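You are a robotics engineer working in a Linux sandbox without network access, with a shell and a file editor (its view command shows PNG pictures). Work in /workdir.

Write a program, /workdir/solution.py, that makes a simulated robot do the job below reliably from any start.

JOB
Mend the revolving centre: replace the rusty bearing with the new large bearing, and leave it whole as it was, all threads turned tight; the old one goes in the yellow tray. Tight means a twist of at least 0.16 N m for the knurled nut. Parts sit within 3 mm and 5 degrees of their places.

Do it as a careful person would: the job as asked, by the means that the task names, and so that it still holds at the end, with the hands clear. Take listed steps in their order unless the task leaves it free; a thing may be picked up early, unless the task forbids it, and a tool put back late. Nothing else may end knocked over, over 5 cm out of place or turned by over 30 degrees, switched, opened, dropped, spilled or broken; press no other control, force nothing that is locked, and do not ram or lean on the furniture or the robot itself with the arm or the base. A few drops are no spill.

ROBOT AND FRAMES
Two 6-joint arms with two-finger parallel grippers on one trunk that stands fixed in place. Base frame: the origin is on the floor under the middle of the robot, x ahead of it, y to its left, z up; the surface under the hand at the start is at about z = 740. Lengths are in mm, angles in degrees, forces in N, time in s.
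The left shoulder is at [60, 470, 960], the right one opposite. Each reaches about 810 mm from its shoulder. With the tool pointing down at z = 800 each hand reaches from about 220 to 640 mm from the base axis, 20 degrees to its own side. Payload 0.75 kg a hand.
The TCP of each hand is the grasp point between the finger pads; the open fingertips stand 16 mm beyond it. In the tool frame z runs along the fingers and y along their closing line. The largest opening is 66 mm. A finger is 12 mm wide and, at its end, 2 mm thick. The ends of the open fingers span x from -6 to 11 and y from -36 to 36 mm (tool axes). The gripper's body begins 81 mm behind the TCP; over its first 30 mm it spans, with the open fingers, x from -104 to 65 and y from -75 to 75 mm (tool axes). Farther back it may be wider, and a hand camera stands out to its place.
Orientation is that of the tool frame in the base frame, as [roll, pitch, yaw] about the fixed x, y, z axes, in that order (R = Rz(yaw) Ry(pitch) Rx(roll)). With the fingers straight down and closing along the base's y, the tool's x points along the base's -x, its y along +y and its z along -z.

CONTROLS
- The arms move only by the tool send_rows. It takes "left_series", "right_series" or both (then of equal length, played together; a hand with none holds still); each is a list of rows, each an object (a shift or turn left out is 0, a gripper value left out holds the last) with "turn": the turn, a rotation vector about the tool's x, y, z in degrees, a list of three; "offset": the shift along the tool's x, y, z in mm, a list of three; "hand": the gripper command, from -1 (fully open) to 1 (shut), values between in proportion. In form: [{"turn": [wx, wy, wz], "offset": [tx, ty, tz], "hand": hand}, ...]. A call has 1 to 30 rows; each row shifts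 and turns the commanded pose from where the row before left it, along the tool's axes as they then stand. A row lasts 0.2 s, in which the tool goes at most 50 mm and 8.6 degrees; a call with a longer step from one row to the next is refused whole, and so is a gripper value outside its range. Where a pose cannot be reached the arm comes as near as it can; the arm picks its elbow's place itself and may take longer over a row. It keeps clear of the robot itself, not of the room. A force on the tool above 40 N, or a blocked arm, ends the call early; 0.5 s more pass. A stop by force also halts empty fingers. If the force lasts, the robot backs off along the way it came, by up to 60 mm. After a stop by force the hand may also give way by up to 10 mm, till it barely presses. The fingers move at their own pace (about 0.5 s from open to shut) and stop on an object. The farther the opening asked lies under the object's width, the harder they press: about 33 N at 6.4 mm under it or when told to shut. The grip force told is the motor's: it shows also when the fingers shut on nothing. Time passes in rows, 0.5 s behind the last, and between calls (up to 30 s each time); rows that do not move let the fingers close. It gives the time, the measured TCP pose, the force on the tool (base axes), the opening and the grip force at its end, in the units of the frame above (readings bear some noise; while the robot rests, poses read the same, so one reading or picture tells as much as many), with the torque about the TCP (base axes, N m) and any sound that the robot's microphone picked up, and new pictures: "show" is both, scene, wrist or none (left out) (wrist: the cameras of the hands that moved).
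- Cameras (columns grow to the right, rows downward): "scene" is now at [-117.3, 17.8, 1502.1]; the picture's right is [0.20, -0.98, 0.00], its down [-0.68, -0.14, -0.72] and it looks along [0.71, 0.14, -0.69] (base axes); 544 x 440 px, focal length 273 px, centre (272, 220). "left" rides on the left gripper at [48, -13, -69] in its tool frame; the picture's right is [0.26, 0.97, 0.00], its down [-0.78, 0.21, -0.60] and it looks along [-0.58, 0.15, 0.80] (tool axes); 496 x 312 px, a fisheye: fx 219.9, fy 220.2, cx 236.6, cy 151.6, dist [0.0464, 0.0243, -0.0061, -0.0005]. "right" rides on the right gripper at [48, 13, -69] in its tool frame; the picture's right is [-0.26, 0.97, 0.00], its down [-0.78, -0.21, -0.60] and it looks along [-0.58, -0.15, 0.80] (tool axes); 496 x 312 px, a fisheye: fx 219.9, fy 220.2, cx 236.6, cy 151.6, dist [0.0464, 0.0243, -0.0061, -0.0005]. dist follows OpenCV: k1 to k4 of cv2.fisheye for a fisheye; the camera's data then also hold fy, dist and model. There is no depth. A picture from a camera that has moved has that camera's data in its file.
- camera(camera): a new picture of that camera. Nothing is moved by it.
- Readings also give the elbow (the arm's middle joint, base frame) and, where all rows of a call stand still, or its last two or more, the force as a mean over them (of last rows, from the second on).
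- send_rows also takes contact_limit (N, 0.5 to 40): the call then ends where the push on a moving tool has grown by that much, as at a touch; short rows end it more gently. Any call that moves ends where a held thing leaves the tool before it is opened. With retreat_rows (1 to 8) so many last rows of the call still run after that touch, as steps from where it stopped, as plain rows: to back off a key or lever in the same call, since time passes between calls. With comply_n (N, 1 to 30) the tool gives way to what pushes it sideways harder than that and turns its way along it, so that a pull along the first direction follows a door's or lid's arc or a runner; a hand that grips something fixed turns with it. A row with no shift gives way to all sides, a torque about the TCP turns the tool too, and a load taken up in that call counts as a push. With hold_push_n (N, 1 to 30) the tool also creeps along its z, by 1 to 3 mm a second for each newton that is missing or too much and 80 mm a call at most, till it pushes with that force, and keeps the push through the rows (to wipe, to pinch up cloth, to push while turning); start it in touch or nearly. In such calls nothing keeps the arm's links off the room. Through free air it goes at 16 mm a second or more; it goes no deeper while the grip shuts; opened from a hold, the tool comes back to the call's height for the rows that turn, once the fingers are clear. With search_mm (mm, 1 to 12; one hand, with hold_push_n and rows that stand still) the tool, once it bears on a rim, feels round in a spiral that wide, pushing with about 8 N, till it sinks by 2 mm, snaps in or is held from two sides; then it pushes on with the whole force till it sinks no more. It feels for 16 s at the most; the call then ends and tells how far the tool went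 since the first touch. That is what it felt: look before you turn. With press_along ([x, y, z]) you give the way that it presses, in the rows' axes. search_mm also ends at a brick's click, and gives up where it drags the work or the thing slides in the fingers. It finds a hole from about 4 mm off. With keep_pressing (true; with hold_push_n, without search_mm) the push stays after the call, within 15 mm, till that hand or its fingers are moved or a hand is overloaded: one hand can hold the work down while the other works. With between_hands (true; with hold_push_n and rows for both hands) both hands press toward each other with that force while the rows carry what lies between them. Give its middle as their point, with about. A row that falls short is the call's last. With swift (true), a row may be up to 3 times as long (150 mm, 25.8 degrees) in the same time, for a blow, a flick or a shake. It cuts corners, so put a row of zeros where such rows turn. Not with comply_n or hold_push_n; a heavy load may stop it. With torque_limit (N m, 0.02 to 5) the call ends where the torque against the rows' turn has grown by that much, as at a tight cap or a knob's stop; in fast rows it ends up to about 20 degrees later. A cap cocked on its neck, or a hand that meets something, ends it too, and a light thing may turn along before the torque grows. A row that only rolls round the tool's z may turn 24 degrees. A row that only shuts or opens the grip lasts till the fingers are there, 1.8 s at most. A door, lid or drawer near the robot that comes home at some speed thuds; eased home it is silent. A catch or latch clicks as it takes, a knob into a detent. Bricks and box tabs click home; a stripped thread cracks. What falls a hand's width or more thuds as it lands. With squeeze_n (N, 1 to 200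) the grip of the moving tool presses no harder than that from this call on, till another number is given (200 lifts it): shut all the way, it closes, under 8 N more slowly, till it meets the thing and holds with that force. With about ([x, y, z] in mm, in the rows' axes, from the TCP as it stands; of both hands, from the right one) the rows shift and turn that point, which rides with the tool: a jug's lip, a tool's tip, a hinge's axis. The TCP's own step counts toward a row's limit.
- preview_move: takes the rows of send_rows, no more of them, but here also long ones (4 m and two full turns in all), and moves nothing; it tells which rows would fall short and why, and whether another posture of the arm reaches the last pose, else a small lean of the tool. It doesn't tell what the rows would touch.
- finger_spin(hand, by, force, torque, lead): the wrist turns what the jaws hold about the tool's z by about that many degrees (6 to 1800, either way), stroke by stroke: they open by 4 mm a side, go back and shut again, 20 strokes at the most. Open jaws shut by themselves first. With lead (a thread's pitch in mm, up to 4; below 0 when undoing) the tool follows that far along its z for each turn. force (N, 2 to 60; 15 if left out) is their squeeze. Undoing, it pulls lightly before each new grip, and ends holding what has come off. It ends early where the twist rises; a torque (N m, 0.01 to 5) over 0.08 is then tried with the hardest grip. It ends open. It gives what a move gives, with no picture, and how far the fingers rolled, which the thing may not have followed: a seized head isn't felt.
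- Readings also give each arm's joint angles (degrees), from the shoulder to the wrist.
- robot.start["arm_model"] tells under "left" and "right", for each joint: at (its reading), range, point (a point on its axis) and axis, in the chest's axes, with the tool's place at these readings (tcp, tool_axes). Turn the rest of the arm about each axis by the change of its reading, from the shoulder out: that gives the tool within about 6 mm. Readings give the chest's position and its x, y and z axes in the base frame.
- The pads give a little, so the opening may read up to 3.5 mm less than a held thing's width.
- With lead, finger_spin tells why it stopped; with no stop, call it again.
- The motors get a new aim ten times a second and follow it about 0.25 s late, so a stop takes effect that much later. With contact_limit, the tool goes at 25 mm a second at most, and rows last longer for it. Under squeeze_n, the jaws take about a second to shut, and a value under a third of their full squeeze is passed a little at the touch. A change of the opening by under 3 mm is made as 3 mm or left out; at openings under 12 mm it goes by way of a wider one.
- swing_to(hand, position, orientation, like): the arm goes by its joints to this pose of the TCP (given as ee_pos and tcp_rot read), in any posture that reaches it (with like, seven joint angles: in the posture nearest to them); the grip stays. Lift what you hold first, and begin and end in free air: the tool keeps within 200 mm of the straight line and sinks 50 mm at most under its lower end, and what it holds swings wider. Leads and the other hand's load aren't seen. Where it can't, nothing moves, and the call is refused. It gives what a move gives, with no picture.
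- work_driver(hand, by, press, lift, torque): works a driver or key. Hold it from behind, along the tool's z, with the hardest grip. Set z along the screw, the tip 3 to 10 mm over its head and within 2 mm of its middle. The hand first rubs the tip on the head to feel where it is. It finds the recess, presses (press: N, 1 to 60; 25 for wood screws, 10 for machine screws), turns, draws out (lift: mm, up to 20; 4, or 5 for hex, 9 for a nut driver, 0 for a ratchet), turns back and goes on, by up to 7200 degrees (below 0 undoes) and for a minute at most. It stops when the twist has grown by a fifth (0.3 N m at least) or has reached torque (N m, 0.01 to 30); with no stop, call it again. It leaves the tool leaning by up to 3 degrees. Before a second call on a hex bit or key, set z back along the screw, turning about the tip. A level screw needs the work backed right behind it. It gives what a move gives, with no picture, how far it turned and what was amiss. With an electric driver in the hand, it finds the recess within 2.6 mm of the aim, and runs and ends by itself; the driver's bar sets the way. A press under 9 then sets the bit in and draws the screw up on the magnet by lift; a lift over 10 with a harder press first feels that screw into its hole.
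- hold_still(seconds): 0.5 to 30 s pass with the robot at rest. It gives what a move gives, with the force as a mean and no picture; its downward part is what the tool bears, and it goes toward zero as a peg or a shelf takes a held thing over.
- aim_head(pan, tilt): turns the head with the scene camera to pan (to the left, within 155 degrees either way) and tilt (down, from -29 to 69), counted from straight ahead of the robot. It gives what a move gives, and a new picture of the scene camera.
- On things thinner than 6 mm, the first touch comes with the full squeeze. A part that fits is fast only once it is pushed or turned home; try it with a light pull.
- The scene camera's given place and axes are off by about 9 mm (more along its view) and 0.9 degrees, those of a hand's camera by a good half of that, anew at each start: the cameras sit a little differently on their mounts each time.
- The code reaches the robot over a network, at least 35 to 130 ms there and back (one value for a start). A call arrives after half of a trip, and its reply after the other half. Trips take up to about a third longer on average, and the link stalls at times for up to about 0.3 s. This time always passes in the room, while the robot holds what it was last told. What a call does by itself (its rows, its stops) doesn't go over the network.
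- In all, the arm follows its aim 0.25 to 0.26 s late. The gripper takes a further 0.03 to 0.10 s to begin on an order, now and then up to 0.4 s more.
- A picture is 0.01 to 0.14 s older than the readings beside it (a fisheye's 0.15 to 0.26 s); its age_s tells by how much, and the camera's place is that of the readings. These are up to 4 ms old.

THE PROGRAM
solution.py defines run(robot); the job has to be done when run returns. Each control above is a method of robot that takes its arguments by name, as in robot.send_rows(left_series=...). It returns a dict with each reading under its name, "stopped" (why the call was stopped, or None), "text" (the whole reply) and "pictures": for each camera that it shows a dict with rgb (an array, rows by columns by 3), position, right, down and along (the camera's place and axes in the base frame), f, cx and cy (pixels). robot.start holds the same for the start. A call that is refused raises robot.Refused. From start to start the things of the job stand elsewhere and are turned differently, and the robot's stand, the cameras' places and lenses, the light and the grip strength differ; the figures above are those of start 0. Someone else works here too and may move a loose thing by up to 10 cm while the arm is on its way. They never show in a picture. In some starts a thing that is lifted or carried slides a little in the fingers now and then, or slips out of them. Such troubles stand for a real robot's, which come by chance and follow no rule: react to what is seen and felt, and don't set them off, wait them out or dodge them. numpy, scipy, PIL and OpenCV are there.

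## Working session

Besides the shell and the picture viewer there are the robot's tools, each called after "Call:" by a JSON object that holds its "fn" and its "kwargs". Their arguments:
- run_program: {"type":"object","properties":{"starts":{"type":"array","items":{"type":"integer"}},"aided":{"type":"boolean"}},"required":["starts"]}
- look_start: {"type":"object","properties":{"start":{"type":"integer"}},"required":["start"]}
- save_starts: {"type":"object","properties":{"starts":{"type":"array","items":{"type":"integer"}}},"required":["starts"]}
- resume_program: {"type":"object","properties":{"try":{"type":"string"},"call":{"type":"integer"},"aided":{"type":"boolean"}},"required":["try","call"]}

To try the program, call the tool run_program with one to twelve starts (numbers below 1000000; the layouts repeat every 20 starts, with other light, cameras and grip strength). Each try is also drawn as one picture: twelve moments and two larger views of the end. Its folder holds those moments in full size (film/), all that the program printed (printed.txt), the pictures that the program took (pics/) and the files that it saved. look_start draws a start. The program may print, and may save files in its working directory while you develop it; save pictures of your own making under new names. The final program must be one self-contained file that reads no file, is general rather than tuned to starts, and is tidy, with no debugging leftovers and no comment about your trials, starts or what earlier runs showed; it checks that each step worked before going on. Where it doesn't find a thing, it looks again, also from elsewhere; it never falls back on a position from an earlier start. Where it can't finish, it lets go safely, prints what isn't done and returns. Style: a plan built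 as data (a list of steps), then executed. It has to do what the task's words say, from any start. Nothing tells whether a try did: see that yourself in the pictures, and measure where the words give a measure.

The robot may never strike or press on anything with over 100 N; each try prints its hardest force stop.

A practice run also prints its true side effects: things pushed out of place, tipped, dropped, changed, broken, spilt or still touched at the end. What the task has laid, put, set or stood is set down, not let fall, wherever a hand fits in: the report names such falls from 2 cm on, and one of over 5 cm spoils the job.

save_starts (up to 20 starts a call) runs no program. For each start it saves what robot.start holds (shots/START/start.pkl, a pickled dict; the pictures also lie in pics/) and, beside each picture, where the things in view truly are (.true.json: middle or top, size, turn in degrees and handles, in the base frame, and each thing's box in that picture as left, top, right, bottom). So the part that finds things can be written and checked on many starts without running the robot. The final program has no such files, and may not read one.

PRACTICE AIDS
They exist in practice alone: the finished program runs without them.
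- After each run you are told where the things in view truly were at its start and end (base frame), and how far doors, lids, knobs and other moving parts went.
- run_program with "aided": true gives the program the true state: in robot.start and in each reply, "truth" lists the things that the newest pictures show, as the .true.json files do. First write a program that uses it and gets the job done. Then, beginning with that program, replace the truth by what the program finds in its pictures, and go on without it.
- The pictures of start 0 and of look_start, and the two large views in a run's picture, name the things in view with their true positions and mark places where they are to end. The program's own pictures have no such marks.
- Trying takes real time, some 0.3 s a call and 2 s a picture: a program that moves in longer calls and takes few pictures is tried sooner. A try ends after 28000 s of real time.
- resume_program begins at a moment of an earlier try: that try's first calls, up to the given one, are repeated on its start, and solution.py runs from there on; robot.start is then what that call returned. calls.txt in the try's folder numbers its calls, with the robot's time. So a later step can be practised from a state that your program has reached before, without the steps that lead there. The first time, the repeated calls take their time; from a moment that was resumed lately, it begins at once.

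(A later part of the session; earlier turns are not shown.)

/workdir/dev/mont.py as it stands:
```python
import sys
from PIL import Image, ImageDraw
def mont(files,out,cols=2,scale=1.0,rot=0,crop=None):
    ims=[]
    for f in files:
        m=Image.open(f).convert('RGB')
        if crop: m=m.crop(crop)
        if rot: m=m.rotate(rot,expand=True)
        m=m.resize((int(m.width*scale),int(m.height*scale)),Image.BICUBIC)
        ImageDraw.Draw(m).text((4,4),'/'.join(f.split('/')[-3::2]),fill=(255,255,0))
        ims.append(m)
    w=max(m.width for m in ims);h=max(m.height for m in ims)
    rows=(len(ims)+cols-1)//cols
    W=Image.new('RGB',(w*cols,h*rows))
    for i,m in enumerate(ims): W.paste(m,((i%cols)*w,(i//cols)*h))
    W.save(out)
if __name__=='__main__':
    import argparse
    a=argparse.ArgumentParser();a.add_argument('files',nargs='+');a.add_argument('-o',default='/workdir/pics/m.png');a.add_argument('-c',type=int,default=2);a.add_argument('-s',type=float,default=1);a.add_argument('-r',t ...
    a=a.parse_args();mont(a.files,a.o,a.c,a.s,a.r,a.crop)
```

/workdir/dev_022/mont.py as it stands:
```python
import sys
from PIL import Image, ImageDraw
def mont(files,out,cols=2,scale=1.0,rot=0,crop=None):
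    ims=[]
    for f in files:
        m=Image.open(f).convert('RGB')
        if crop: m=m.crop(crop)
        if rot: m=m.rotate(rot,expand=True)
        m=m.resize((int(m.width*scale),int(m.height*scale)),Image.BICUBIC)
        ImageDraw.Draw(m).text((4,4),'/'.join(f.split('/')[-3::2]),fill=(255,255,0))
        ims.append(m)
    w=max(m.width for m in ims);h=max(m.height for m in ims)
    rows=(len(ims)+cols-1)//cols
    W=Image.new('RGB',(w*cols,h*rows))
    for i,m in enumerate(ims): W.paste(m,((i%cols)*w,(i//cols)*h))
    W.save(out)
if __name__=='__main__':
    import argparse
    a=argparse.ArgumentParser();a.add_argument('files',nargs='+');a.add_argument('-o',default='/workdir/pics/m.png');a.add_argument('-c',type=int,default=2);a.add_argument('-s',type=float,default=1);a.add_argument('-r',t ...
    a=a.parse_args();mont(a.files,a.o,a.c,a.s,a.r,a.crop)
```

```bash
cd /workdir; sed -n 420,777p dev/core.py
```

```text
def hand_points(arm, opening):
    """Points on the underside of the fingers, their rail, both cameras and the wrist."""
    fingers = [(x, side * (opening / 2 + y), z) for side in (1, -1)
               for z, xs, ys in ((16, (-5, 10), (0, 3)), (0, (-8, 12), (0, 10)), (-20, (-15, 0, 16), (3, 18)),
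                                 (-45, (-22, 3, 28), (5, 17, 28))) for x in xs for y in ys]
    rail = [(x, y, z) for x, z in ((-20, -81), (0, -81), (20, -81), (20, -105)) for y in np.linspace(-76, 76, 12)]
    camera = [(x, arm.mount[1, 3] + y, z) for y in (-12, 0, 12)
              for x, z in ((35, -95), (46, -78), (64, -80), (62, -100))]
    wrist = [(x, y, z) for y in (-21, -7, 7, 21) for x, z in
             ((26, -145), (26, -170), (26, -195), (-44, -95), (-66, -114), (-90, -106), (-112, -100), (-120, -122))]
    return np.array(fingers + rail + camera + wrist)


class Arm:
    """Moves one arm to true poses in the stand's frame.

    A Kalman filter learns from pictures where the stand is, the joints' zero errors, the camera's
    mount and a small local rest. The joints' sag and friction are learnt from the readings.
    """

    def __init__(self, robot, side, stand):
        self.robot, self.side = robot, side
        start = robot.start
        model = start["arm_model"][side]
        chest = np.array(start["chest position"])
        self.home = np.array(model["at"])[JOINTS]
        self.limits = np.array(model["range"])[JOINTS]
        self.limits[4, 0] = 0  # the wrist never passes through its straight posture
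        self.points = np.array(model["point"])[JOINTS] + chest
        self.axes = np.array(model["axis"])[JOINTS]
        self.axes /= np.linalg.norm(self.axes, axis=1)[:, None]
        self.tool = pose(model["tcp"] + chest, Rotation.from_matrix(np.array(model["tool_axes"]).T).as_matrix())
        self.read(start)
        self.mount = inverse(self.nominal(self.joints)) @ Picture(start["pictures"][side]).frame
        self.expect(stand)
        self.sag = np.array([0.0, -1.1, -0.6, 0.0, 0.0, 0.0])
        self.held, self.hold, self.lean, self.span = None, None, 0, 66.0
        self.aim_known = False
        self.aim = self.joints.copy()
        self.command = self.nominal(self.aim)
        self.seen_from = self.joints.copy()
        self.roll_sign = np.sign(self.axes[5] @ self.tool[:3, 2])
        self.wrist = apply(inverse(self.tool), self.points[4])
        links = np.diff(self.points[[1, 2, 4]], axis=0)
        self.length = np.linalg.norm(links, axis=1).sum()
        self.lowest = elevation(links[0]) - (self.limits[1, 1] - 2 - self.home[1])

    def expect(self, stand):
        """Begins to learn anew, from a rough frame of the stand."""
        self.stand, self.state, self.calibrated = stand, np.zeros(24), False
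        self.spread = spread_of(16, 16, 7, 0.7, 0.7, 4, 1, 0.7, 0.7, 3, 3, 3, 6, 4, 5, 0.4, 0.4, 0.4, *[1] * 6)
        self.spread[LOCAL, LOCAL] = LOCAL_SPREAD

    # kinematics

    def nominal(self, joints, jacobian=False):
        frame, axes, points = np.eye(4), [], []
        for axis, point, angle in zip(self.axes, self.points, joints - self.home):
            axes.append(frame[:3, :3] @ axis)
            points.append(frame[:3, :3] @ point + frame[:3, 3])
            rotation = turn(axis * angle)
            frame = frame @ pose(point - rotation @ point, rotation)
        frame = frame @ self.tool
        if not jacobian:
            return frame
        axes = np.array(axes)
        return frame, np.vstack([np.radians(np.cross(axes, frame[:3, 3] - points).T), axes.T])

    def actual(self, joints, state=None):
        state = self.state if state is None else state
        frame = self.nominal(joints + state[ZERO])
        return inverse(self.stand @ nudge(state[STAND])) @ frame @ nudge(state[LOCAL])

    def camera_in_tool(self, state=None):
        return nudge((self.state if state is None else state)[MOUNT]) @ self.mount

    def camera(self, state=None):
        return self.actual(self.joints, state) @ self.camera_in_tool(state)

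    @property
    def where(self):
        return self.actual(self.joints)

    def solve_nominal(self, goal, joints):
        for _ in range(40):
            frame, jacobian = self.nominal(joints, True)
            error = gap(goal, frame)
            if np.abs(error).max() < 0.005:
                return joints
            change = np.linalg.solve(jacobian.T @ jacobian + 1e-5 * np.eye(6), jacobian.T @ error)
            joints = joints + change * min(1, 15 / np.abs(change).max())
        return None

    def solve(self, goal, joints=None):
        """Joint readings at which the tool is truly at goal, or None."""
        joints = self.joints if joints is None else joints
        frame = self.stand @ nudge(self.state[STAND]) @ goal @ inverse(nudge(self.state[LOCAL]))
        joints = self.solve_nominal(frame, joints + self.state[ZERO])
        return None if joints is None else joints - self.state[ZERO]

    @property
    def base(self):
        return inverse(self.stand @ nudge(self.state[STAND]))

    @property
    def shoulder(self):
        return apply(self.base, self.points[1])

    @property
    def pivot(self):
        """The point of the tool that matters: the foot of what it holds, else the pads."""
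        return self.hold[:3, 3] if self.held else np.array([0.0, 0.0, 10.0])

    def distance(self, place):
        return np.linalg.norm(place[:2] - self.shoulder[:2])

    def outward(self, place):
        way = place[:2] - self.shoulder[:2]
        return np.degrees(np.arctan2(way[1], way[0]))

    def stretch(self, goal):
        """The wrist's distance from the shoulder, and the most that elbow and shoulder allow."""
        way = apply(goal, self.wrist) - self.shoulder
        return np.linalg.norm(way), self.length * np.cos(np.radians(max(7, self.lowest - elevation(way))))

    def reaches(self, goal, spare):
        stretch, reach = self.stretch(goal)
        return stretch < reach - spare

    def lean_in(self, goal, about=None):
        """The goal, leant about a point towards the shoulder just as far as the arm's reach needs."""
        about = apply(goal, self.pivot) if about is None else about
        for _ in range(4):
            stretch, reach = self.stretch(goal)
            if stretch < reach + 0.05:
                break
            hand, arm = apply(goal, self.wrist) - about, self.shoulder - about
            near, far = np.linalg.norm(hand), np.linalg.norm(arm)
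            wanted = np.arccos(np.clip((near ** 2 + far ** 2 - reach ** 2) / (2 * near * far), -1, 1))
            axis = np.cross(hand, arm)
            size = np.linalg.norm(axis) + 1e-9
            rotation = turn(axis / size * np.degrees(np.arctan2(size, hand @ arm) - wanted))
            goal = pose(about - rotation @ about, rotation) @ goal
        return goal

    def posture(self, goal):
        """Joint readings within their ranges for a goal that may lie far off."""
        goal = self.lean_in(goal)
        guess = np.array([self.outward(apply(goal, self.wrist)) * self.axes[0, 2], 30, 60, 0, 80, 0])
        rolled = self.actual(guess)[:3, :3].T @ goal[:3, 1]
        guess[5] = self.roll_sign * np.degrees(np.arctan2(-rolled[0], rolled[1]))
        joints = self.solve(goal, guess)
        if joints is None or np.any(joints < self.limits[:, 0]) or np.any(joints > self.limits[:, 1]):
            raise Trouble("a pose is out of reach")
        return joints

    def at_ease(self, goal, opening, margin):
        """Whether every joint has some play at the goal, and the hand the distance that it keeps from the trunk."""
        try:
            joints = self.posture(goal)
        except Trouble:
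            return False
        low, high = self.limits[:, 0] + PLAY[:, 0] + margin / 8, self.limits[:, 1] - PLAY[:, 1]
        x, _, z = apply(self.nominal(joints), hand_points(self, opening)).T
        off_trunk = np.maximum(x - TRUNK_FRONT, z - TRUNK_TOP).min()
        return bool(np.all((low < joints) & (joints < high)) and off_trunk > 15 + margin / 3)

    # readings

    def read(self, reply):
        side = self.side
        joints = np.array(reply[side + "_joint angles"])[JOINTS]
        axes = Rotation.from_euler("xyz", reply[side + "_tcp_rot"], degrees=True).as_matrix()
        frame, jacobian = self.nominal(joints, True)
        weight = np.array([8.0, 8, 8, 15, 15, 15])
        error, jacobian = gap(pose(reply[side + "_ee_pos"], axes), frame) * weight, jacobian * weight[:, None]
        self.joints = joints + np.linalg.solve(jacobian.T @ jacobian + 900 * np.eye(6), jacobian.T @ error)
        self.opening = reply[side + "_opening"]
        self.force = np.array(reply.get(side + "_mean force", reply[side + "_ft_force"]))
        self.moment = np.array(reply[side + "_moment"])
        self.reply = reply
        return reply

    def rows(self, series, **options):
        reply = self.robot.send_rows(**{self.side + "_series": series}, **options)
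        if "out of reach" in reply["text"]:
            reply["stopped"] = "a row fell short"
        return self.read(reply)

    def picture(self):
        self.rows([{}])
        return Picture(self.robot.camera(camera=self.side)["pictures"][self.side])

    # learning from pictures

    def drift(self):
        """Lets the local rest fade with the way gone since the last picture."""
        way = np.linalg.norm((self.joints - self.seen_from) * [1, 1, 1, 1, 1, 0.4])
        self.seen_from = self.joints.copy()
        keep = np.exp(-way / 25 - 0.03)
        self.state[LOCAL] *= keep
        self.spread[LOCAL] *= keep
        self.spread[:, LOCAL] *= keep
        self.spread[LOCAL, LOCAL] += LOCAL_SPREAD * (1 - keep ** 2)

    def learn(self, predict, picture, bodies, screens, least):
        """Fits bodies whose pose in the camera follows from the state; if they are seen, updates the state."""
        prior = predict(self.state)
        _, jacobian = slope(lambda state: step_of(inverse(prior) @ predict(state)), self.state)
        spread = jacobian @ self.spread @ jacobian.T + spread_of(0.1, 0.1, 0.1, 0.03, 0.03, 0.03)
        fit = Fit(picture, bodies, screens)
        found = fit.solve(prior, spread, 6 if np.trace(spread[:3, :3]) > 9 else 0)
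        if found.share < least:
            found = fit.solve(prior, 4 * spread, 6)
            self.spread[LOCAL, LOCAL] *= 4 if found.share >= least else 1
        FITS.append((fit, found))  #D
        if found.share < least or found.weight <= 20:
            return False
        noise = np.linalg.inv(0.5 * found.information + 1e-4 * np.eye(6))
        measured = found.step + np.linalg.solve(found.information + 1e-4 * np.eye(6),
                                                np.linalg.solve(spread, found.step))
        noise += spread_of(0.1, 0.1, 0.1, 0.03, 0.03, 0.03)
        state = self.state
        for _ in range(3):
            expected, jacobian = slope(lambda x: step_of(inverse(prior) @ predict(x)), state)
            gain = self.spread @ jacobian.T @ np.linalg.inv(jacobian @ self.spread @ jacobian.T + noise)
            state = self.state + gain @ (measured - expected - jacobian @ (self.state - state))
        self.state = state
        self.spread = self.spread - gain @ jacobian @ self.spread
        self.spread = (self.spread + self.spread.T) / 2
        return True

    def unturn_stand(self):
        """Takes the turn about the spindle out of the stand's frame, and returns it."""
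        angle = self.state[STAND][5]
        self.state[STAND][3:] = turn_of(turn(self.state[STAND][3:]) @ turn([0, 0, -angle]))
        return angle

    def finger_screen(self):
        return Fingers(self.opening), inverse(self.camera_in_tool())

    # moving

    def lead(self, joints):
        """How far the aim lies from the joints when their friction is at ease."""
        if not self.held or not self.held.weight:
            return self.sag
        lever = np.degrees(self.nominal(joints, True)[1][2]) / 1000
        return self.sag + self.held.weight * lever / STIFFNESS

    def row(self, step):
        """The row for a step, rounded as the robot rounds it, so that the commanded pose stays known."""
        step = np.r_[step[:3].round(1), step[3:].round(2)]
        self.command = self.command @ nudge(step)
        return {"offset": step[:3].tolist(), "turn": step[3:].tolist()}

    def send(self, aims, **options):
        series, reach = [], 3 if options.get("swift") else 1
        for aim in aims:
            origin = self.command
            move = step_of(inverse(origin) @ self.nominal(aim))
            parts = int(max(np.linalg.norm(move[:3]) / 48, np.linalg.norm(move[3:]) / 8.4) / reach) + 1
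            series += [self.row(step_of(inverse(self.command) @ origin @ nudge(move * part / parts)))
                       for part in range(1, parts + 1)]
            self.aim = aim
        for first in range(0, len(series), 30):
            if self.rows(series[first:first + 30], **options)["stopped"]:
                self.forget_aim()
                return False
        return True

    def forget_aim(self):
        """After a stop the commanded pose is the measured one."""
        self.aim = self.joints + self.lead(self.joints)
        self.command = self.nominal(self.aim)
        self.aim_known = False
        say('    STOP', self.reply["stopped"], self.force.round(0))  #D

    def joints_at(self, poses):
        path = [self.joints]
        for goal in poses:
            path.append(self.solve(self.lean_in(goal), path[-1]))
            if path[-1] is None:
                raise Trouble("a pose is out of reach")
        return np.array(path[1:])

    def line(self, start, goal, pace):
        """Poses along a straight line."""
        move = gap(goal, start)
        return [pose(start[:3, 3] + share * move[:3], turn(share * move[3:]) @ start[:3, :3])
                for share in eased(move, pace)]

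    def arc(self, start, goal, pace):
        """Poses along the way on which all joints turn evenly."""
        first, last = self.posture(start), self.posture(goal)
        move = np.r_[gap(goal, start)[:3], np.abs(last - first).max(), 0, 0]
        return [self.actual(first + share * (last - first)) for share in eased(move, pace)]

    def follow(self, poses, shake=0.0, **options):
        """Goes through the poses, one a row, leading each joint by its sag and sliding friction."""
        path = self.joints_at(poses)
        heading = np.tanh(np.diff(np.vstack([self.joints, path]), axis=0) / 0.05)
        wave = np.cos(np.pi / 2 * np.arange(len(path)))[:, None]
        extra = shake * wave * SHAKE + (0.4 if shake else 0.7) * heading * BAND
        aims = [joints + self.lead(joints) + more for joints, more in zip(path, extra)]
        return self.send(aims + [aims[-1], path[-1] + self.lead(path[-1])], **options)

    def move(self, goal, pace=25.0, **options):
        return self.follow(self.line(self.where, goal, pace), **options)

    def settle(self, goal, within=0.8, upright=1.2):
        """Comes to rest at goal from a run-up in which every joint slides one way, against a known friction."""
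        joints = self.joints_at([goal])[0]
        frame, jacobian = self.nominal(joints, True)
        lever = jacobian[:3] + np.radians(np.cross(jacobian[3:].T, frame[:3, :3] @ self.pivot)).T
        run_up = np.r_[RUN_UP, np.linalg.solve(lever[:, 2:5], 6 * UP - lever[:, :2] @ RUN_UP), 0]
        friction = np.sign(run_up) * BAND
        for attempt in range(6):
            aim = joints + self.lead(joints)
            if not self.send([aim + share * run_up + friction for share in (0.2, 0.6, 1, 1)]
                             + [aim + share * run_up - friction for share in (0.9, 0.6, 0.3, 0)]):
                raise Trouble(f"the arm was stopped: {self.reply['stopped']}")
            self.sag = self.sag + np.clip(joints - self.joints, -0.7, 0.7) * (0.5 if attempt else 0.7)
            left = apply(goal, self.pivot) - apply(self.where, self.pivot)
            if np.hypot(*left[:2]) < within + 0.1 * attempt and abs(left[2]) < upright:
                break
        say('    settle', left, attempt + 1)  #D

    def ease(self):
        """Takes the push or pull off the tool."""
        self.send([self.joints + self.lead(self.joints)])

    def swing(self, goal):
        """Goes by the joints, after which the commanded pose is known exactly."""
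        aim = self.posture(goal)
        aim = aim + self.lead(aim)
        frame = self.nominal(aim)
        position, angles = frame[:3, 3].round(1), Rotation.from_matrix(frame[:3, :3]).as_euler("xyz", True).round(1)
        self.read(self.robot.swing_to(hand=self.side, position=position.tolist(), orientation=angles.tolist(),
                                      like=np.insert(aim, 2, 0).tolist()))
        self.command = pose(position, Rotation.from_euler("xyz", angles, True).as_matrix())
        self.aim, self.aim_known = aim, True

    def roll(self, angle, pace=24.0, **options):
        """Turns the last joint alone, clockwise as seen from behind the tool."""
        count = max(1, int(np.ceil(abs(angle) / pace)))
        reply = self.rows([self.row(np.array([0, 0, 0, 0, 0, angle / count])) for _ in range(count)], **options)
        self.aim = self.aim + [0, 0, 0, 0, 0, angle * self.roll_sign]
        if reply["stopped"]:
            self.forget_aim()
        return reply

    def open_to(self, width):
        self.span = width
        self.rows([{"hand": float(np.clip(1 - width / 33.3, -1, 1))}])

    def shut(self, **options):
        self.rows([{"hand": 1.0}], **options)
```

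```bash
cd /workdir; cat dev/bench.py; python3 dev/mont.py -o /tmp/m.png runs/041_start272/v080.jpg runs/041_start272/v081.jpg runs/041_start272/v083.jpg runs/041_start272/v085.jpg
```

```text
# ---------------------------------------------------------------- colours seen from above

# Colours relative to the table's: log of red over blue, of green over both, and of brightness.
TABLE = (0.0, 0.0, 0.0)
SHADOW = (0.0, 0.0, -0.45)
STEEL = (-0.27, -0.05, 0.12)
SHINE = (-0.12, -0.09, 0.18)
BRASS = (0.75, 0.23, 0.03)
BLACK = (-0.26, -0.06, -0.8)
RUST = (0.39, -0.07, -0.52)
DARK_SEAL = (-0.05, -0.07, -0.78)
RED_SEAL = (0.43, -0.31, -0.13)
BLUE_SEAL = (-1.0, -0.09, -0.18)
BLUE_PAINT = (-0.74, -0.02, -0.55)
HOLE = (-0.08, 0.0, -1.12)
WIDE_BRASS_HOLE = (0.45, 0.08, -1.15)
NARROW_BRASS_HOLE = (0.97, 0.25, -1.15)
COLOUR_SPREAD = (0.33, 0.17, 0.55)


class PlanView:
    """A square of a level plane as a picture shows it, in colours relative to the table's."""

    def __init__(self, picture, camera, middle, half, level, cell, screens=()):
        self.cell = cell
        self.grid = np.asarray(middle[:2]) + self.offsets(half)
        self.points, self.eye = np.dstack([self.grid, np.full(self.grid.shape[:2], level)]), camera[:3, 3]
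        points = apply(inverse(camera), self.points)
        pixels = picture.project(points)
        self.seen = picture.inside(pixels) & (points[..., 2] > 0)
        for shape, place in screens:
            back = inverse(place)
            hidden = shape.hides(apply(back, points[::3, ::3].reshape(-1, 3)), back[:3, 3], 2.0)
            hidden = hidden.reshape(points[::3, ::3].shape[:2]).astype(np.uint8)
            self.seen &= cv2.resize(hidden, self.seen.shape, interpolation=cv2.INTER_NEAREST) == 0
        red, green, blue = np.log(np.moveaxis(picture.sample(pixels), -1, 0) + 8)
        self.tone = np.dstack([red - blue, green - (red + blue) / 2, (red + green + blue) / 3])
        table = self.seen & (np.abs(self.tone - [0.3, 0.055, 4.5]) < [0.3, 0.05, 0.7]).all(-1)
        if table.any():
            self.tone -= np.median(self.tone[table], 0)
        self.tone[..., 2] = np.maximum(self.tone[..., 2], -1.2)

    def offsets(self, half):
        steps = self.cell * np.arange(-int(half / self.cell), int(half / self.cell) + 1)
        return np.dstack(np.meshgrid(steps, steps, indexing="ij"))

    def unlike(self, colour):
        off = (((self.tone - colour) / COLOUR_SPREAD) ** 2).sum(-1)
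        return np.where(self.seen, off / (1 + off), 0.6).astype(np.float32)

    def like(self, part):
        """How surely each cell shows one of a part's colours rather than the ground's, from 0 to 1."""
        own = np.min([self.unlike(colour) for _, _, colour in part.top], 0)
        ground = np.min([self.unlike(colour) for colour in (TABLE, SHADOW, BLUE_PAINT)], 0)
        return np.clip(4 * (ground - own), 0, 1)

    def wooden(self):
        return self.unlike(TABLE) < 0.3

    def yellow(self):
        return (self.tone[..., 0] > 0.35) & (self.tone[..., 1] > 0.12)

    def within(self, reach, place):
        return np.linalg.norm(self.grid - place, axis=-1) < reach

    def misfit(self, patches):
        """For each cell, how badly a pattern of (mask, colour) patches fits there, from 0 to 1."""
        return sum(cv2.filter2D(self.unlike(colour), -1, mask / mask.sum(), borderType=cv2.BORDER_REPLICATE)
                   for mask, colour in patches) / len(patches)

    def best(self, misfit):
        index = np.unravel_index(misfit.argmin(), misfit.shape)
        return float(misfit[index]), self.grid[index]

    def rings(self, paint):
        """Misfit of concentric (from, to, colour) rings."""
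        off = np.linalg.norm(self.offsets(paint[-1][1]), axis=-1)
        return self.misfit([((off >= low) & (off <= high), colour) for low, high, colour in paint])

    def middle_misfit(self, paint):
        """Misfit of what shows of concentric rings round the middle."""
        off = np.linalg.norm(self.grid - self.grid.mean((0, 1)), axis=-1)
        cells = [self.unlike(colour)[self.seen & (off >= low) & (off <= high)] for low, high, colour in paint]
        return np.r_[0.6, np.concatenate(cells)].mean()

    def fill(self, part, frame, reach=0):
        """How much more a part's colours show inside its outline than just outside, from -1 to 1.

        The part may be shifted by up to reach for that; its best frame is returned too.
        """
        points, eye = apply(inverse(frame), self.points.reshape(-1, 3)), apply(inverse(frame), self.eye)
        inside, rim, near = (part.outline.hides(points, eye, grow).reshape(self.seen.shape) for grow in (-1, 1, 5))
        pattern = inside / (1 + inside.sum()) - (near & ~rim) / (1 + (near & ~rim).sum())
        fills = cv2.filter2D(self.like(part), -1, pattern, borderType=cv2.BORDER_CONSTANT)
        middle = self.grid.mean((0, 1))
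        misfit, place = self.best(2 * ~self.within(reach + 1, middle) - fills)
        return -misfit, shifted(frame, np.r_[place - middle, 0])

    def plate(self, angles):
        """Misfit and frame of the blue plate with bare table round it, turned by one of the angles."""
        results = []
        for angle in angles:
            x, y = np.moveaxis(self.offsets(100) @ turn([0, 0, angle])[:2, :2], -1, 0)
            out = np.maximum(np.abs(x) - Plate.HALF[0], np.abs(y) - Plate.HALF[1])
            patches = [(out < 0, BLUE_PAINT), ((out > 0) & (out < 14), TABLE)]
            results.append((*self.best(self.misfit(patches)), angle))
        misfit, place, angle = min(results, key=lambda result: result[0])
        return misfit, level_frame(place, 0, angle)

    def blob(self, mask):
        """The places of the largest connected piece of a mask."""
        count, labels = cv2.connectedComponents((mask & self.seen).astype(np.uint8))
        if count < 2:
            return np.zeros((0, 2))
        return self.grid[labels == 1 + np.bincount(labels.ravel())[1:].argmax()]

    def tray(self):
        """Frame of the yellow tray if all of it shows, else None."""
        places = self.blob(self.yellow())
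        if len(places) * self.cell ** 2 < 7000:
            return None
        middle, size, angle = cv2.minAreaRect(places.astype(np.float32))
        if np.abs(np.sort(size) - np.sort(2 * TRAY_HALF) - 8).max() > 30:
            return None
        return level_frame(middle, 0, angle + 90 * (size[1] > size[0]))

    def leaflet(self):
        """Frame at the middle of the leaflet's foot with x pointing behind it, or None."""
        places = self.blob((self.tone[..., 0] < -0.06) & (self.tone[..., 2] > 0.1))
        if len(places) * self.cell ** 2 < 10000:
            return None
        feet = []
        for angle in range(-44, 45, 2):
            local = places @ turn([0, 0, angle])[:2, :2]
            front = np.sort(local[:, 0])[10]
            along = local[local[:, 0] < front + 16, 1]
            feet.append((len(along), angle, [front, (along.min() + along.max()) / 2, 0]))
        _, angle, foot = max(feet)
        return level_frame(turn([0, 0, angle]) @ foot, 0, angle)


def level_frame(place, height, heading=0.0):
    return pose([place[0], place[1], height], turn([0, 0, heading]))


# ---------------------------------------------------------------- the things of the job

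class Part:
    """A ring of the centre.

    seat is the height of its foot on the spindle, entry a height just over its first close fit,
    tips the height of the fingertips over its foot, paint the colours of its top,
    and crisp the least share of its edges that shows in a picture.
    """

    def __init__(self, name, profile, bore, rings, seat, entry, tips, paint, weight=0.0, crisp=0.45):
        self.name, self.seat, self.entry, self.tips = name, seat, entry, tips
        self.weight, self.crisp = weight, crisp
        self.shape = Turned(profile, bore, rings)
        self.outline = Turned(profile, outlined=False)
        self.radius, self.height = self.shape.radius, self.shape.height
        self.paint = paint + [(self.radius + 3, self.radius + 9, TABLE)]
        self.top = [ring for ring in paint if bore < ring[0] < profile[-1][0]]
        self.colour = self.top[0][2]
        widest = [height for radius, height in profile if radius == self.radius]
        self.waist = np.mean(widest)
        self.lying = {90.0, 90 - np.degrees(np.arctan2(self.radius - profile[0][0], widest[0])),
                      90 + np.degrees(np.arctan2(self.radius - profile[-1][0], self.height - widest[-1]))}
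        self.reversible = profile[0][0] == profile[-1][0]

    def resting(self, tilt):
        """Its frame when it rests over the origin, its axis tilted towards x."""
        axes = turn([0, tilt, 0])
        centre = -((self.shape.profile - [0, self.height / 2]) @ axes[2, ::2]).min()
        return pose(centre * UP, axes) @ pose(-self.height / 2 * UP)


def bearing(name, radius, height, bore, seal, seat, colours):
    radii = (bore, *seal, radius)
    rings = [(r, height) for r in radii] + [(bore, 0.3), (radius, 0.3)]
    paint = [(0, bore - 1.5, HOLE)] + [(a + 0.4, b - 0.4, c) for a, b, c in zip(radii, radii[1:], colours)]
    return Part(name, [(radius, 0), (radius, height)], bore, rings, seat, 125, 1, paint)


RUSTY = bearing("rusty bearing", 17.5, 10, 8.6, (11.4, 15.1), 68, (RUST, DARK_SEAL, RUST))
LARGE = bearing("large bearing", 17.5, 10, 8.6, (11.4, 15.1), 68, (SHINE, RED_SEAL, SHINE))
SMALL = bearing("small bearing", 16, 9, 7.6, (10.1, 13.9), 92.6, (STEEL, BLUE_SEAL, STEEL))
SPACER = Part("brass spacer", [(11.5, 0), (11.5, 15)], 7.6, [(11.5, 0.3), (11.5, 15), (7.6, 15), (7.6, 0.3)],
              seat=77.8, entry=125, tips=3.5, paint=[(0, 6.5, WIDE_BRASS_HOLE), (8.2, 11, BRASS), (12.5, 14, TABLE)])
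CONE = Part("cone head", [(27.1, 0), (27.1, 25.8), (14.3, 48)], 10.5,
            [(27.1, 0), (27.1, 25.8), (14.3, 48), (10.5, 48)], seat=65, entry=107, tips=10,
            paint=[(0, 6, HOLE), (6, 9.5, HOLE), (11, 14, STEEL), (16, 22, TABLE)], weight=4.3, crisp=0.3)
COLLAR = Part("flanged collar", [(10, 0), (10, 12), (13.5, 12), (13.5, 22)], 7.6,
              [(7.6, 0), (10, 0.3), (13.5, 12), (13.5, 22), (7.6, 22)],
              seat=101.5, entry=125, tips=14, paint=[(0, 6.5, HOLE), (8.2, 10.5, BLACK), (10.5, 13, BLACK)])
NUT = Part("knurled nut", [(13.85, 0), (13.85, 14)], 5.2, [(13.85, 0.5), (13.85, 14), (5.2, 14)],
           seat=123.5, entry=141, tips=2, paint=[(0, 4.2, NARROW_BRASS_HOLE), (5.8, 8, BRASS), (11, 13.2, BRASS)])

BEARINGS = (RUSTY, LARGE, SMALL)

SPINDLE_TOP, THREAD_START = 138.0, 133.0
SPINDLE = Turned([(20, 11), (20, 46), (12, 46), (12, 68), (8.5, 68), (8.5, 92), (7.5, 93), (7.5, 119),
                  (5, 121), (5, SPINDLE_TOP)], outlined=False)
TRAY_HALF, TRAY_FLOOR, TRAY_RIM = np.array([65.0, 50.0]), 4.0, 25.0
TABLE_HEIGHT = 740.0


class Bench:
    """What stands where, in a frame with the base's axes on the table under the spindle.

    stack holds the heights of the parts on the spindle, places the spots of those on the table.
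    """

    def __init__(self, picture):
        camera = shifted(picture.frame, -TABLE_HEIGHT * UP)
        misfit, plate = PlanView(picture, camera, (480, 0), 420, 9, 4).plate(range(-90, 90, 10))
        if misfit > 0.4:
            raise Trouble("the stand is not in sight")
        self.scores = [misfit]  #D
        angles = turn_of(plate[:3, :3])[2] + np.arange(-8, 9, 2)
        plate = PlanView(picture, camera, plate[:2, 3], 120, 9, 2).plate(angles)[1]
        self.frame = pose(plate[:3, 3] + TABLE_HEIGHT * UP)
        self.plate = pose(axes=plate[:3, :3])
        self.trunk = TRUNK_FRONT - self.frame[0, 3]
        self.tray = self.overview(picture, 18, 3).tray()
        if self.tray is None:
            raise Trouble("the tray is not in sight")
        view = self.overview(picture, 0, 4)
        self.leaflet = view.leaflet()
        bare = cv2.medianBlur((view.unlike(TABLE) < 0.5).astype(np.uint8), 3)
        self.grid, self.tone = view.grid, view.tone
        self.room = view.cell * cv2.distanceTransform(np.pad(bare, 1), cv2.DIST_L2, 5)[1:-1, 1:-1]
        self.stack = {part: part.seat for part in (RUSTY, SPACER, SMALL, CONE, COLLAR, NUT)}
        self.places = {}
        redness = cv2.GaussianBlur(view.tone[..., 1], (0, 0), 1.5)
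        aside = (cv2.dilate(self.room, np.ones((25, 25))) < 20) | (self.heights(self.grid, 5) > 0)
        self.places[LARGE] = view.best(redness + aside)[1]
        self.scores += [view.best(redness + aside)[0], view.best(redness + aside + (np.linalg.norm(self.grid - self.places[LARGE], axis=-1) < 40))[0]]  #D

    def overview(self, picture, level, cell):
        return PlanView(picture, inverse(self.frame) @ picture.frame, [420, 0] - self.frame[:2, 3], 552, level, cell)

    def changes(self, picture, lost):
        """Places where a picture from the head differs from the first, each with the doubt that a lost part is why."""
        view, eye = self.overview(picture, 0, 4), picture.frame[:3, 3] - self.frame[:3, 3]
        change = np.linalg.norm((view.tone - self.tone) / COLOUR_SPREAD, axis=-1) * view.seen
        change = cv2.GaussianBlur(change, (0, 0), 1.5)
        peaks = (change == cv2.dilate(change, np.ones((11, 11)))) & (change > 0.45)
        peaks &= self.heights(self.grid, 0, self.places) < 30
        points = np.c_[self.grid[peaks], np.zeros(peaks.sum())]
        known = [(CONE.outline, height * UP) for height in (65, 95)]
        known += [(part.outline, np.r_[place, 0]) for part, place in self.places.items() if part is not lost]
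        explained = np.any([shape.hides(points - spot, eye - spot, 6) for shape, spot in known], 0)
        explained |= self.in_tray(points[:, :2], 25) & (lost is not RUSTY)
        say('    changes', *['%s%.1f%s' % (p[:2], c, 'e' * e) for p, c, e in zip(points, change[peaks].tolist(), explained.tolist())])  #D
        return list(zip(points[:, :2], 2.5 * explained - np.minimum(change[peaks], 1.5)))

    def in_tray(self, places, margin):
        return np.all(np.abs((places - self.tray[:2, 3]) @ self.tray[:2, :2]) < TRAY_HALF + margin, -1)

    def heights(self, places, margin, skip=()):
        """Height of what stands within margin of each of the places."""
        off = np.linalg.norm(places, axis=-1) - margin
        on_plate = np.abs(places @ self.plate[:2, :2])
        bolts = np.linalg.norm(on_plate - Plate.BOLT, axis=-1) - margin
        found = [Plate.TOP * np.all(on_plate - margin < Plate.HALF, -1), 15.0 * (bolts < 7), 68.0 * (off < 20),
                 SPINDLE_TOP * (off < 8), (TRUNK_TOP - TABLE_HEIGHT) * (places[..., 0] < self.trunk + margin)]
        found += [(foot + part.height) * (off < part.radius) for part, foot in self.stack.items()]
        found += [part.height * (np.linalg.norm(places - place, axis=-1) < part.radius + margin)
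                  for part, place in self.places.items() if part not in skip]
        if "tray" not in skip:
            inside = self.in_tray(places, -6 - margin)
            found.append(np.where(inside, TRAY_FLOOR, TRAY_RIM) * self.in_tray(places, margin))
        if self.leaflet is not None:
            behind, along = np.moveaxis((places - self.leaflet[:2, 3]) @ self.leaflet[:2, :2], -1, 0)
            found.append(np.clip(1.8 * (behind + margin + 8), 0, 270) * (np.abs(along) < 225 + margin))
        return np.max(found, 0)

    def overlaps(self, part, frame):
        """Whether the part, at that frame, would be where another one stands."""
        centre = apply(frame, part.height / 2 * UP)
        return any(np.linalg.norm(centre - np.r_[place, other.height / 2]) < 0.4 * (part.height + other.height)
                   for other, place in self.places.items() if other is not part)

    def clears(self, points, beside, above, skip=()):
        heights = self.heights(points[..., :2], beside, skip)
        return bool(np.all((heights <= TRAY_FLOOR) | (points[..., 2] > heights + above)))

    def block(self, place):
        """Notes that something unknown stands at a place."""
        self.room = np.minimum(self.room, np.linalg.norm(self.grid - place, axis=-1) - 20)

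    def free_places(self, part, shoulder, other):
        """Bare spots with room for the part and the fingers.

        Those between stand and shoulder come first, those that the other shoulder's arm may need later.
        """
        places = self.grid[::4, ::4][self.room[::4, ::4] > part.radius + 30]
        places = places[self.heights(places, part.radius + 38, [part]) == 0]
        places = places[np.linalg.norm(places, axis=1) > 125]
        shared = np.linalg.norm(places - other[:2], axis=1) < 620
        return places[np.argsort(np.linalg.norm(places - 0.2 * shoulder[:2], axis=1) + 120 * shared)]
```

View /tmp/m.png

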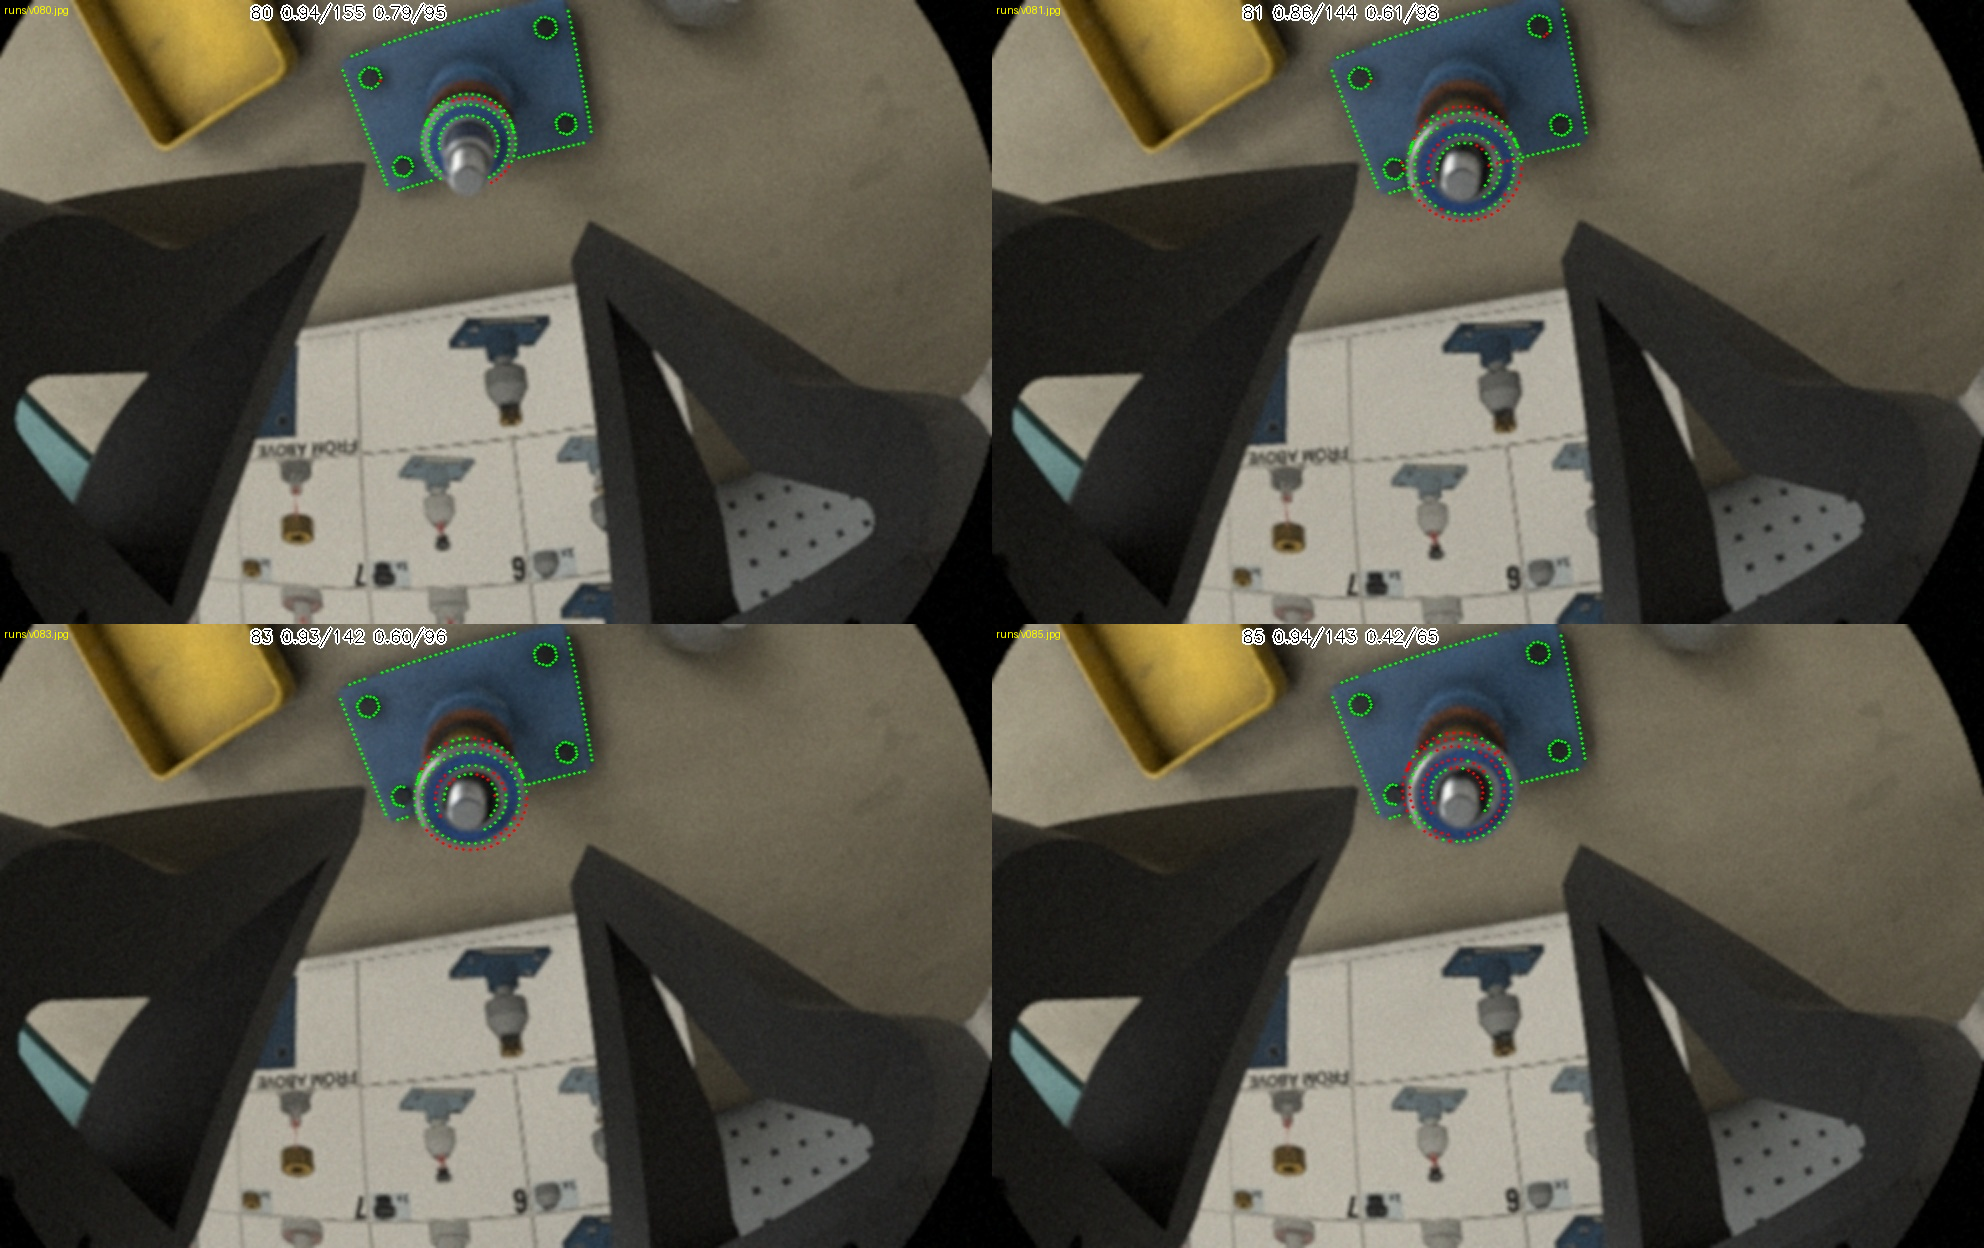

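```bash
cd /workdir; cat dev/lib.py; cat dev/dbg.py; cat dev/build.sh; cat dev/ed.py
```

```text
import pickle,sys,glob,os,numpy as np,cv2
src=''.join(open('/workdir/dev/%s.py'%n).read() for n in ('core','bench','job'))
def say(*a): pass
FITS=[]
exec(src)
np.set_printoptions(precision=2,suppress=True,linewidth=170)
ALL={p.name:p for p in (RUSTY,LARGE,SMALL,SPACER,CONE,COLLAR,NUT)}
def load(run):
    d=pickle.load(open('/workdir/runs/%s/log.pkl'%run,'rb'));by={n:r for n,name,k,r in d['log']}
    out=[]
    for i,s in enumerate(d['shots']):
        s=dict(s);s['v']=i+1;s['pic']=Picture(by[s['n']]['pictures'][s['side']]);s['run']=run
        cam_in_tool=inverse(s['tool'])@s['cam'];s['screens']=[(Fingers(s['opening']),inverse(cam_in_tool))]
        if s['held']: s['screens'].append((ALL[s['held']].outline,inverse(cam_in_tool)@s['hold']))
        s['true']={n:(np.array(t['centre'])-[d['C'][0],d['C'][1],740+ALL[n].height/2],t['tilt']) for n,t in s['truth'].items() if n in ALL}
        out.append(s)
    return d,out
def _unpack(v):
    if isinstance(v,tuple) and len(v)==2 and isinstance(v[0],str) and v[0]=='PART': return ALL[v[1]]
    if isinstance(v,dict): return {_unpack(k):_unpack(x) for k,x in v.items()}
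    if isinstance(v,(list,set)): return type(v)(_unpack(x) for x in v)
    return v


# ---- DEBUG
import pickle,os,copy,traceback,time
np.set_printoptions(precision=1,suppress=True,linewidth=170)
FITS=[];_last=[];_R=[None]
ALL={p.name:p for p in (RUSTY,LARGE,SMALL,SPACER,CONE,COLLAR,NUT)}
class Logged:
    def __init__(s,robot):
        s._r=robot;s.start=robot.start;s.Refused=robot.Refused;s.log=[];s.shots=[];s.n=0;s.truth={};s.marks={};s.resume=None;s.clock=0;s.C=None
        if robot.start['clock']>0.5:
            name,step=open('/workdir/dev/resume.txt').read().split()
            d=pickle.load(open('/workdir/runs/%s/log.pkl'%name,'rb'));s.start=d['start'];s.resume=(int(step),d['marks'][int(step)]);s.n=s.resume[1]['n'];s.marks={k:v for k,v in d['marks'].items() if k<int(step)}
        for t in s.start.get('truth') or []:
            if t['name'] in ('knurled nut','cone head'): s.C=t['centre']
        if s.resume: s.C=s.resume[1]['C']
    def __getattr__(s,name):
        def g(**k):
            hit=name=='send_rows' and fault(k)
            r=getattr(s._r,name)(**k);s.n+=1
            if hit: r['stopped']='injected slip'
            s.clock=r.get('clock',s.clock)
            if r.get('pictures'):
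                s.truth={t['name']:t for t in r.get('truth') or []}
                if s.C is None and 'knurled nut' in s.truth: s.C=s.truth['knurled nut']['centre']
            if 'sound' in r.get('text','').lower() or 'heard' in r.get('text','').lower(): say('    SOUND',[l for l in r['text'].split('\n') if 'sound' in l.lower() or 'heard' in l.lower()])
            s.log.append((s.n,name,k,{a:b for a,b in r.items() if a!='text'}));return r
        return g
    def save(s): pickle.dump(dict(log=s.log,shots=s.shots,start=s.start,marks=s.marks,C=s.C),open('log.pkl','wb'))
_job=[None];_rng=[None]
RATE=float(open('/workdir/dev/faults.txt').read()) if os.path.exists('/workdir/dev/faults.txt') else 0
def fault(k):
    job=_job[0];arm=job and job.busy
    if not RATE or not arm or not arm.held: return False
    if _rng[0] is None: _rng[0]=np.random.default_rng(int(abs(1000*sum(job.robot.start['left_ee_pos']+job.robot.start['left_joint angles'])+job.robot.start['pictures']['left']['rgb'].sum())))
    rows=k.get(arm.side+'_series') or []
    if len(rows)<3 or 'torque_limit' in k or not any(any(r.get('offset',[0])) for r in rows): return False
    low=job.on_spindle(arm) and job.foot(arm)[2]<arm.held.entry-6
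    for i in range(len(rows)):
        if _rng[0].random()<(0.1 if low else 1)/RATE:
            rows=[dict(r) for r in rows[:i+3]];rows[i]['hand']=float(np.clip(1-(arm.opening+7)/33.3,-1,1))
            k[arm.side+'_series']=rows+[{},{},{'hand':1.0},{},{}][:30-len(rows)] if len(rows)<=25 else rows[:i+1][-25:]+[{},{},{'hand':1.0},{},{}]
            if len(rows)>25: k[arm.side+'_series']=rows[:24]+[{'hand':rows[i]['hand']},{},{},{'hand':1.0},{},{}]
            say('    INJECT',arm.held.name,i,len(rows));return True
    return False
def truth(part,bench):
    R=_R[0];t=R.truth.get(part.name)
    return None if t is None or R.C is None else '%s t%d'%(np.array(t['centre'])-[R.C[0],R.C[1],740+part.height/2],t['tilt'])
def overlay(pic,fits,text=''):
    im=cv2.resize(pic.rgb,None,fx=2,fy=2,interpolation=cv2.INTER_CUBIC)
    for fit,found in fits:
        e=fit.visible(found.frame)
        if len(e)==0: continue
        uv,_=fit.pixels(found.frame,e);t,n,w=fit.match(found.frame,e,2);ok=(np.abs(((t-uv)*n).sum(1))<1)&(w>0)
        for p,o in zip(uv,ok): cv2.circle(im,(int((p[0]*2+.5)*16),int((p[1]*2+.5)*16)),14,(0,255,0) if o else (255,0,0),-1,cv2.LINE_AA,4)
        text+=' %.2f/%d'%(found.share,found.weight)
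    cv2.putText(im,text,(250,18),0,.55,(255,255,255),3);cv2.putText(im,text,(250,18),0,.55,(0,0,0),1)
    return im
def flush():
    if _last:
        n,p=_last.pop();cv2.imwrite('v%03d.jpg'%n,overlay(p,FITS,str(n))[:,:,::-1])
        _R[0].shots[-1]['shares']=[(type(f.bodies[0][0]).__name__,g.share,g.weight,g.step) for f,g in FITS]
    FITS.clear()
def shot(arm,picture):
    flush();R=_R[0]
    R.shots.append(dict(n=R.n,side=arm.side,cam=arm.camera(),tool=arm.where,opening=arm.opening,held=arm.held and arm.held.name,hold=copy.copy(arm.hold),truth=R.truth))
    _last.append((len(R.shots),picture));say('   v%d call %d t%.0f'%(len(R.shots),R.n,R.clock))
_log=open('log.txt','w')
def say(*a): print(*a,file=_log,flush=True)
def _pack(v):
    if isinstance(v,Part): return ('PART',v.name)
    if isinstance(v,dict): return {_pack(k):_pack(x) for k,x in v.items()}
    if isinstance(v,(list,set)): return type(v)(_pack(x) for x in v)
    return copy.deepcopy(v)
def _unpack(v):
    if isinstance(v,tuple) and len(v)==2 and isinstance(v[0],str) and v[0]=='PART': return ALL[v[1]]
    if isinstance(v,dict): return {_unpack(k):_unpack(x) for k,x in v.items()}
    if isinstance(v,(list,set)): return type(v)(_unpack(x) for x in v)
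    return v
def checkpoint(job,number,title):
    R=_R[0];_job[0]=job
    if R.resume:
        step,m=R.resume
        if number<step: return True
        if number==step:
            job.bench=Bench.__new__(Bench);job.bench.__dict__.update(_unpack(m['bench']))
            by={a.side:a for a in job.arms}
            for d in m['arms']: by[d['side']].__dict__.update(_unpack(d))
            job.arms=[by[d['side']] for d in m['arms']];job.worker=job.arms[0];job.busy=by[m['busy']]
    if number:
        R.marks[number]=dict(n=R.n,C=R.C,bench=_pack(job.bench.__dict__),busy=job.busy.side,arms=[_pack({k:v for k,v in a.__dict__.items() if k not in ('robot','reply')}) for a in job.arms])
    say('STEP',number,title,'call',R.n,'t%.0f'%R.clock,'cpu%.0f'%time.process_time(),job.busy.sag if job.busy else '')
    return False
def knock(job,part,tilt):
    global least_tilt
    arm=job.worker;keep=least_tilt
    frame=job.search(arm,part)
    for lean,t in ((50,90),(140,180))[:tilt//90]:
        fr=[frame@level_frame(AXIS,0,np.degrees(np.arctan2(frame[2,1],frame[2,0]))+s) for s in range(0,360,10)];fr.sort(key=lambda e:abs(e[2,1]))
        hand=inverse(grip_on(part,lean));least_tilt=lambda l:t if l==lean else keep(l)
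        try:
            each=next(e for m in (10,5,2) for e in fr if arm.reaches(e@hand,2) and job.fits(arm,part,e@hand,m))
            job.pick((arm,lean),part,each);r=job.release;got=[]
            job.release=lambda a:(got.append(a.where@a.hold),r(a))
            def hf(carrier,p,place,skip=(),least=6):
                if carrier[1]!=50 or tilt!=180: return Job.heading_for(job,carrier,p,place,skip,least)
                return next((h for h in arm.outward(place)+SWERVES if all(arm.reaches(g,5) and job.fits(arm,p,g,12) for g in [level_frame(place,0,h)@p.resting(90)@inverse(grip_on(p,l)) for l in (50,140)])),None)
            job.heading_for=hf;job.park();del job.release,job.heading_for
        except StopIteration: say('KNOCK impossible',part.name,t);return
        finally: least_tilt=keep
        frame=shifted(got[0],(part.resting(t)[2,3]-got[0][2,3])*UP);say('KNOCKED',part.name,t)
def stand(job,part):
    job.find(job.worker,part);say('STOOD',part.name,truth(part,job.bench))
def twist_test(job):
    arm=job.worker
    def steps(tag,n,d,top=9):
        out=[]
        for _ in range(n):
            arm.roll(d,abs(d));out.append('%.1f:%.2f'%(arm.joints[5]*arm.roll_sign,arm.moment[2]))
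            if abs(arm.moment[2])>top: break
        say(tag,arm.opening,' '.join(out))
    job.straddle(NUT,60)
    steps('free+',5,3);steps('free-',5,-3)
    job.grip_nut(60)
    steps('held+',30,2,0.62)
    steps('held-',8,-0.5)
    steps('held+',8,0.5,0.7)
    steps('held-',50,-2)
    steps('held+',40,3,0.4)
    job.release(arm);job.check_spindle(NUT)
def drop_once(job):
    rng=np.random.default_rng(int(abs(1000*sum(job.robot.start['left_ee_pos']+job.robot.start['left_joint angles'])+job.robot.start['pictures']['left']['rgb'].sum())))
    def lay(arm,heading):
        del job.lay_in_tray
        job.travel(arm,job.holding(arm,job.bench.tray[:2,3]+rng.uniform(-15,15,2),rng.uniform(55,110),heading))
        say('    INJECT drop',job.foot(arm));arm.open_to(50);arm.shut();job.check_grip(arm)
    job.lay_in_tray=lay
_run=run
if os.path.exists('/workdir/dev/plan.txt'): PLAN=eval(open('/workdir/dev/plan.txt').read())
def run(robot):
    _R[0]=R=Logged(robot)
    try: _run(R)
    except Exception:
        say(traceback.format_exc());print(traceback.format_exc()[-400:])
    finally: flush();R.save()
#!/bin/bash
# build.sh dev | final
cd /workdir
if [ "$1" = final ]; then cat dev/core.py dev/bench.py dev/job.py | grep -v '#D$' > solution.py
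else cat dev/core.py dev/bench.py dev/job.py dev/dbg.py > solution.py; fi
python3 -m py_compile solution.py; python3 -m pyflakes solution.py 2>/dev/null | head
def edit(f,*pairs):
    s=open(f).read()
    for a,b in pairs:
        assert s.count(a)==1,(s.count(a),a)
        s=s.replace(a,b)
    open(f,'w').write(s)
def between(f,a,b,new):
    s=open(f).read();assert s.count(a)==1,(s.count(a),a)
    i=s.index(a);j=s.index(b,i+1);open(f,'w').write(s[:i]+new+s[j:])
```

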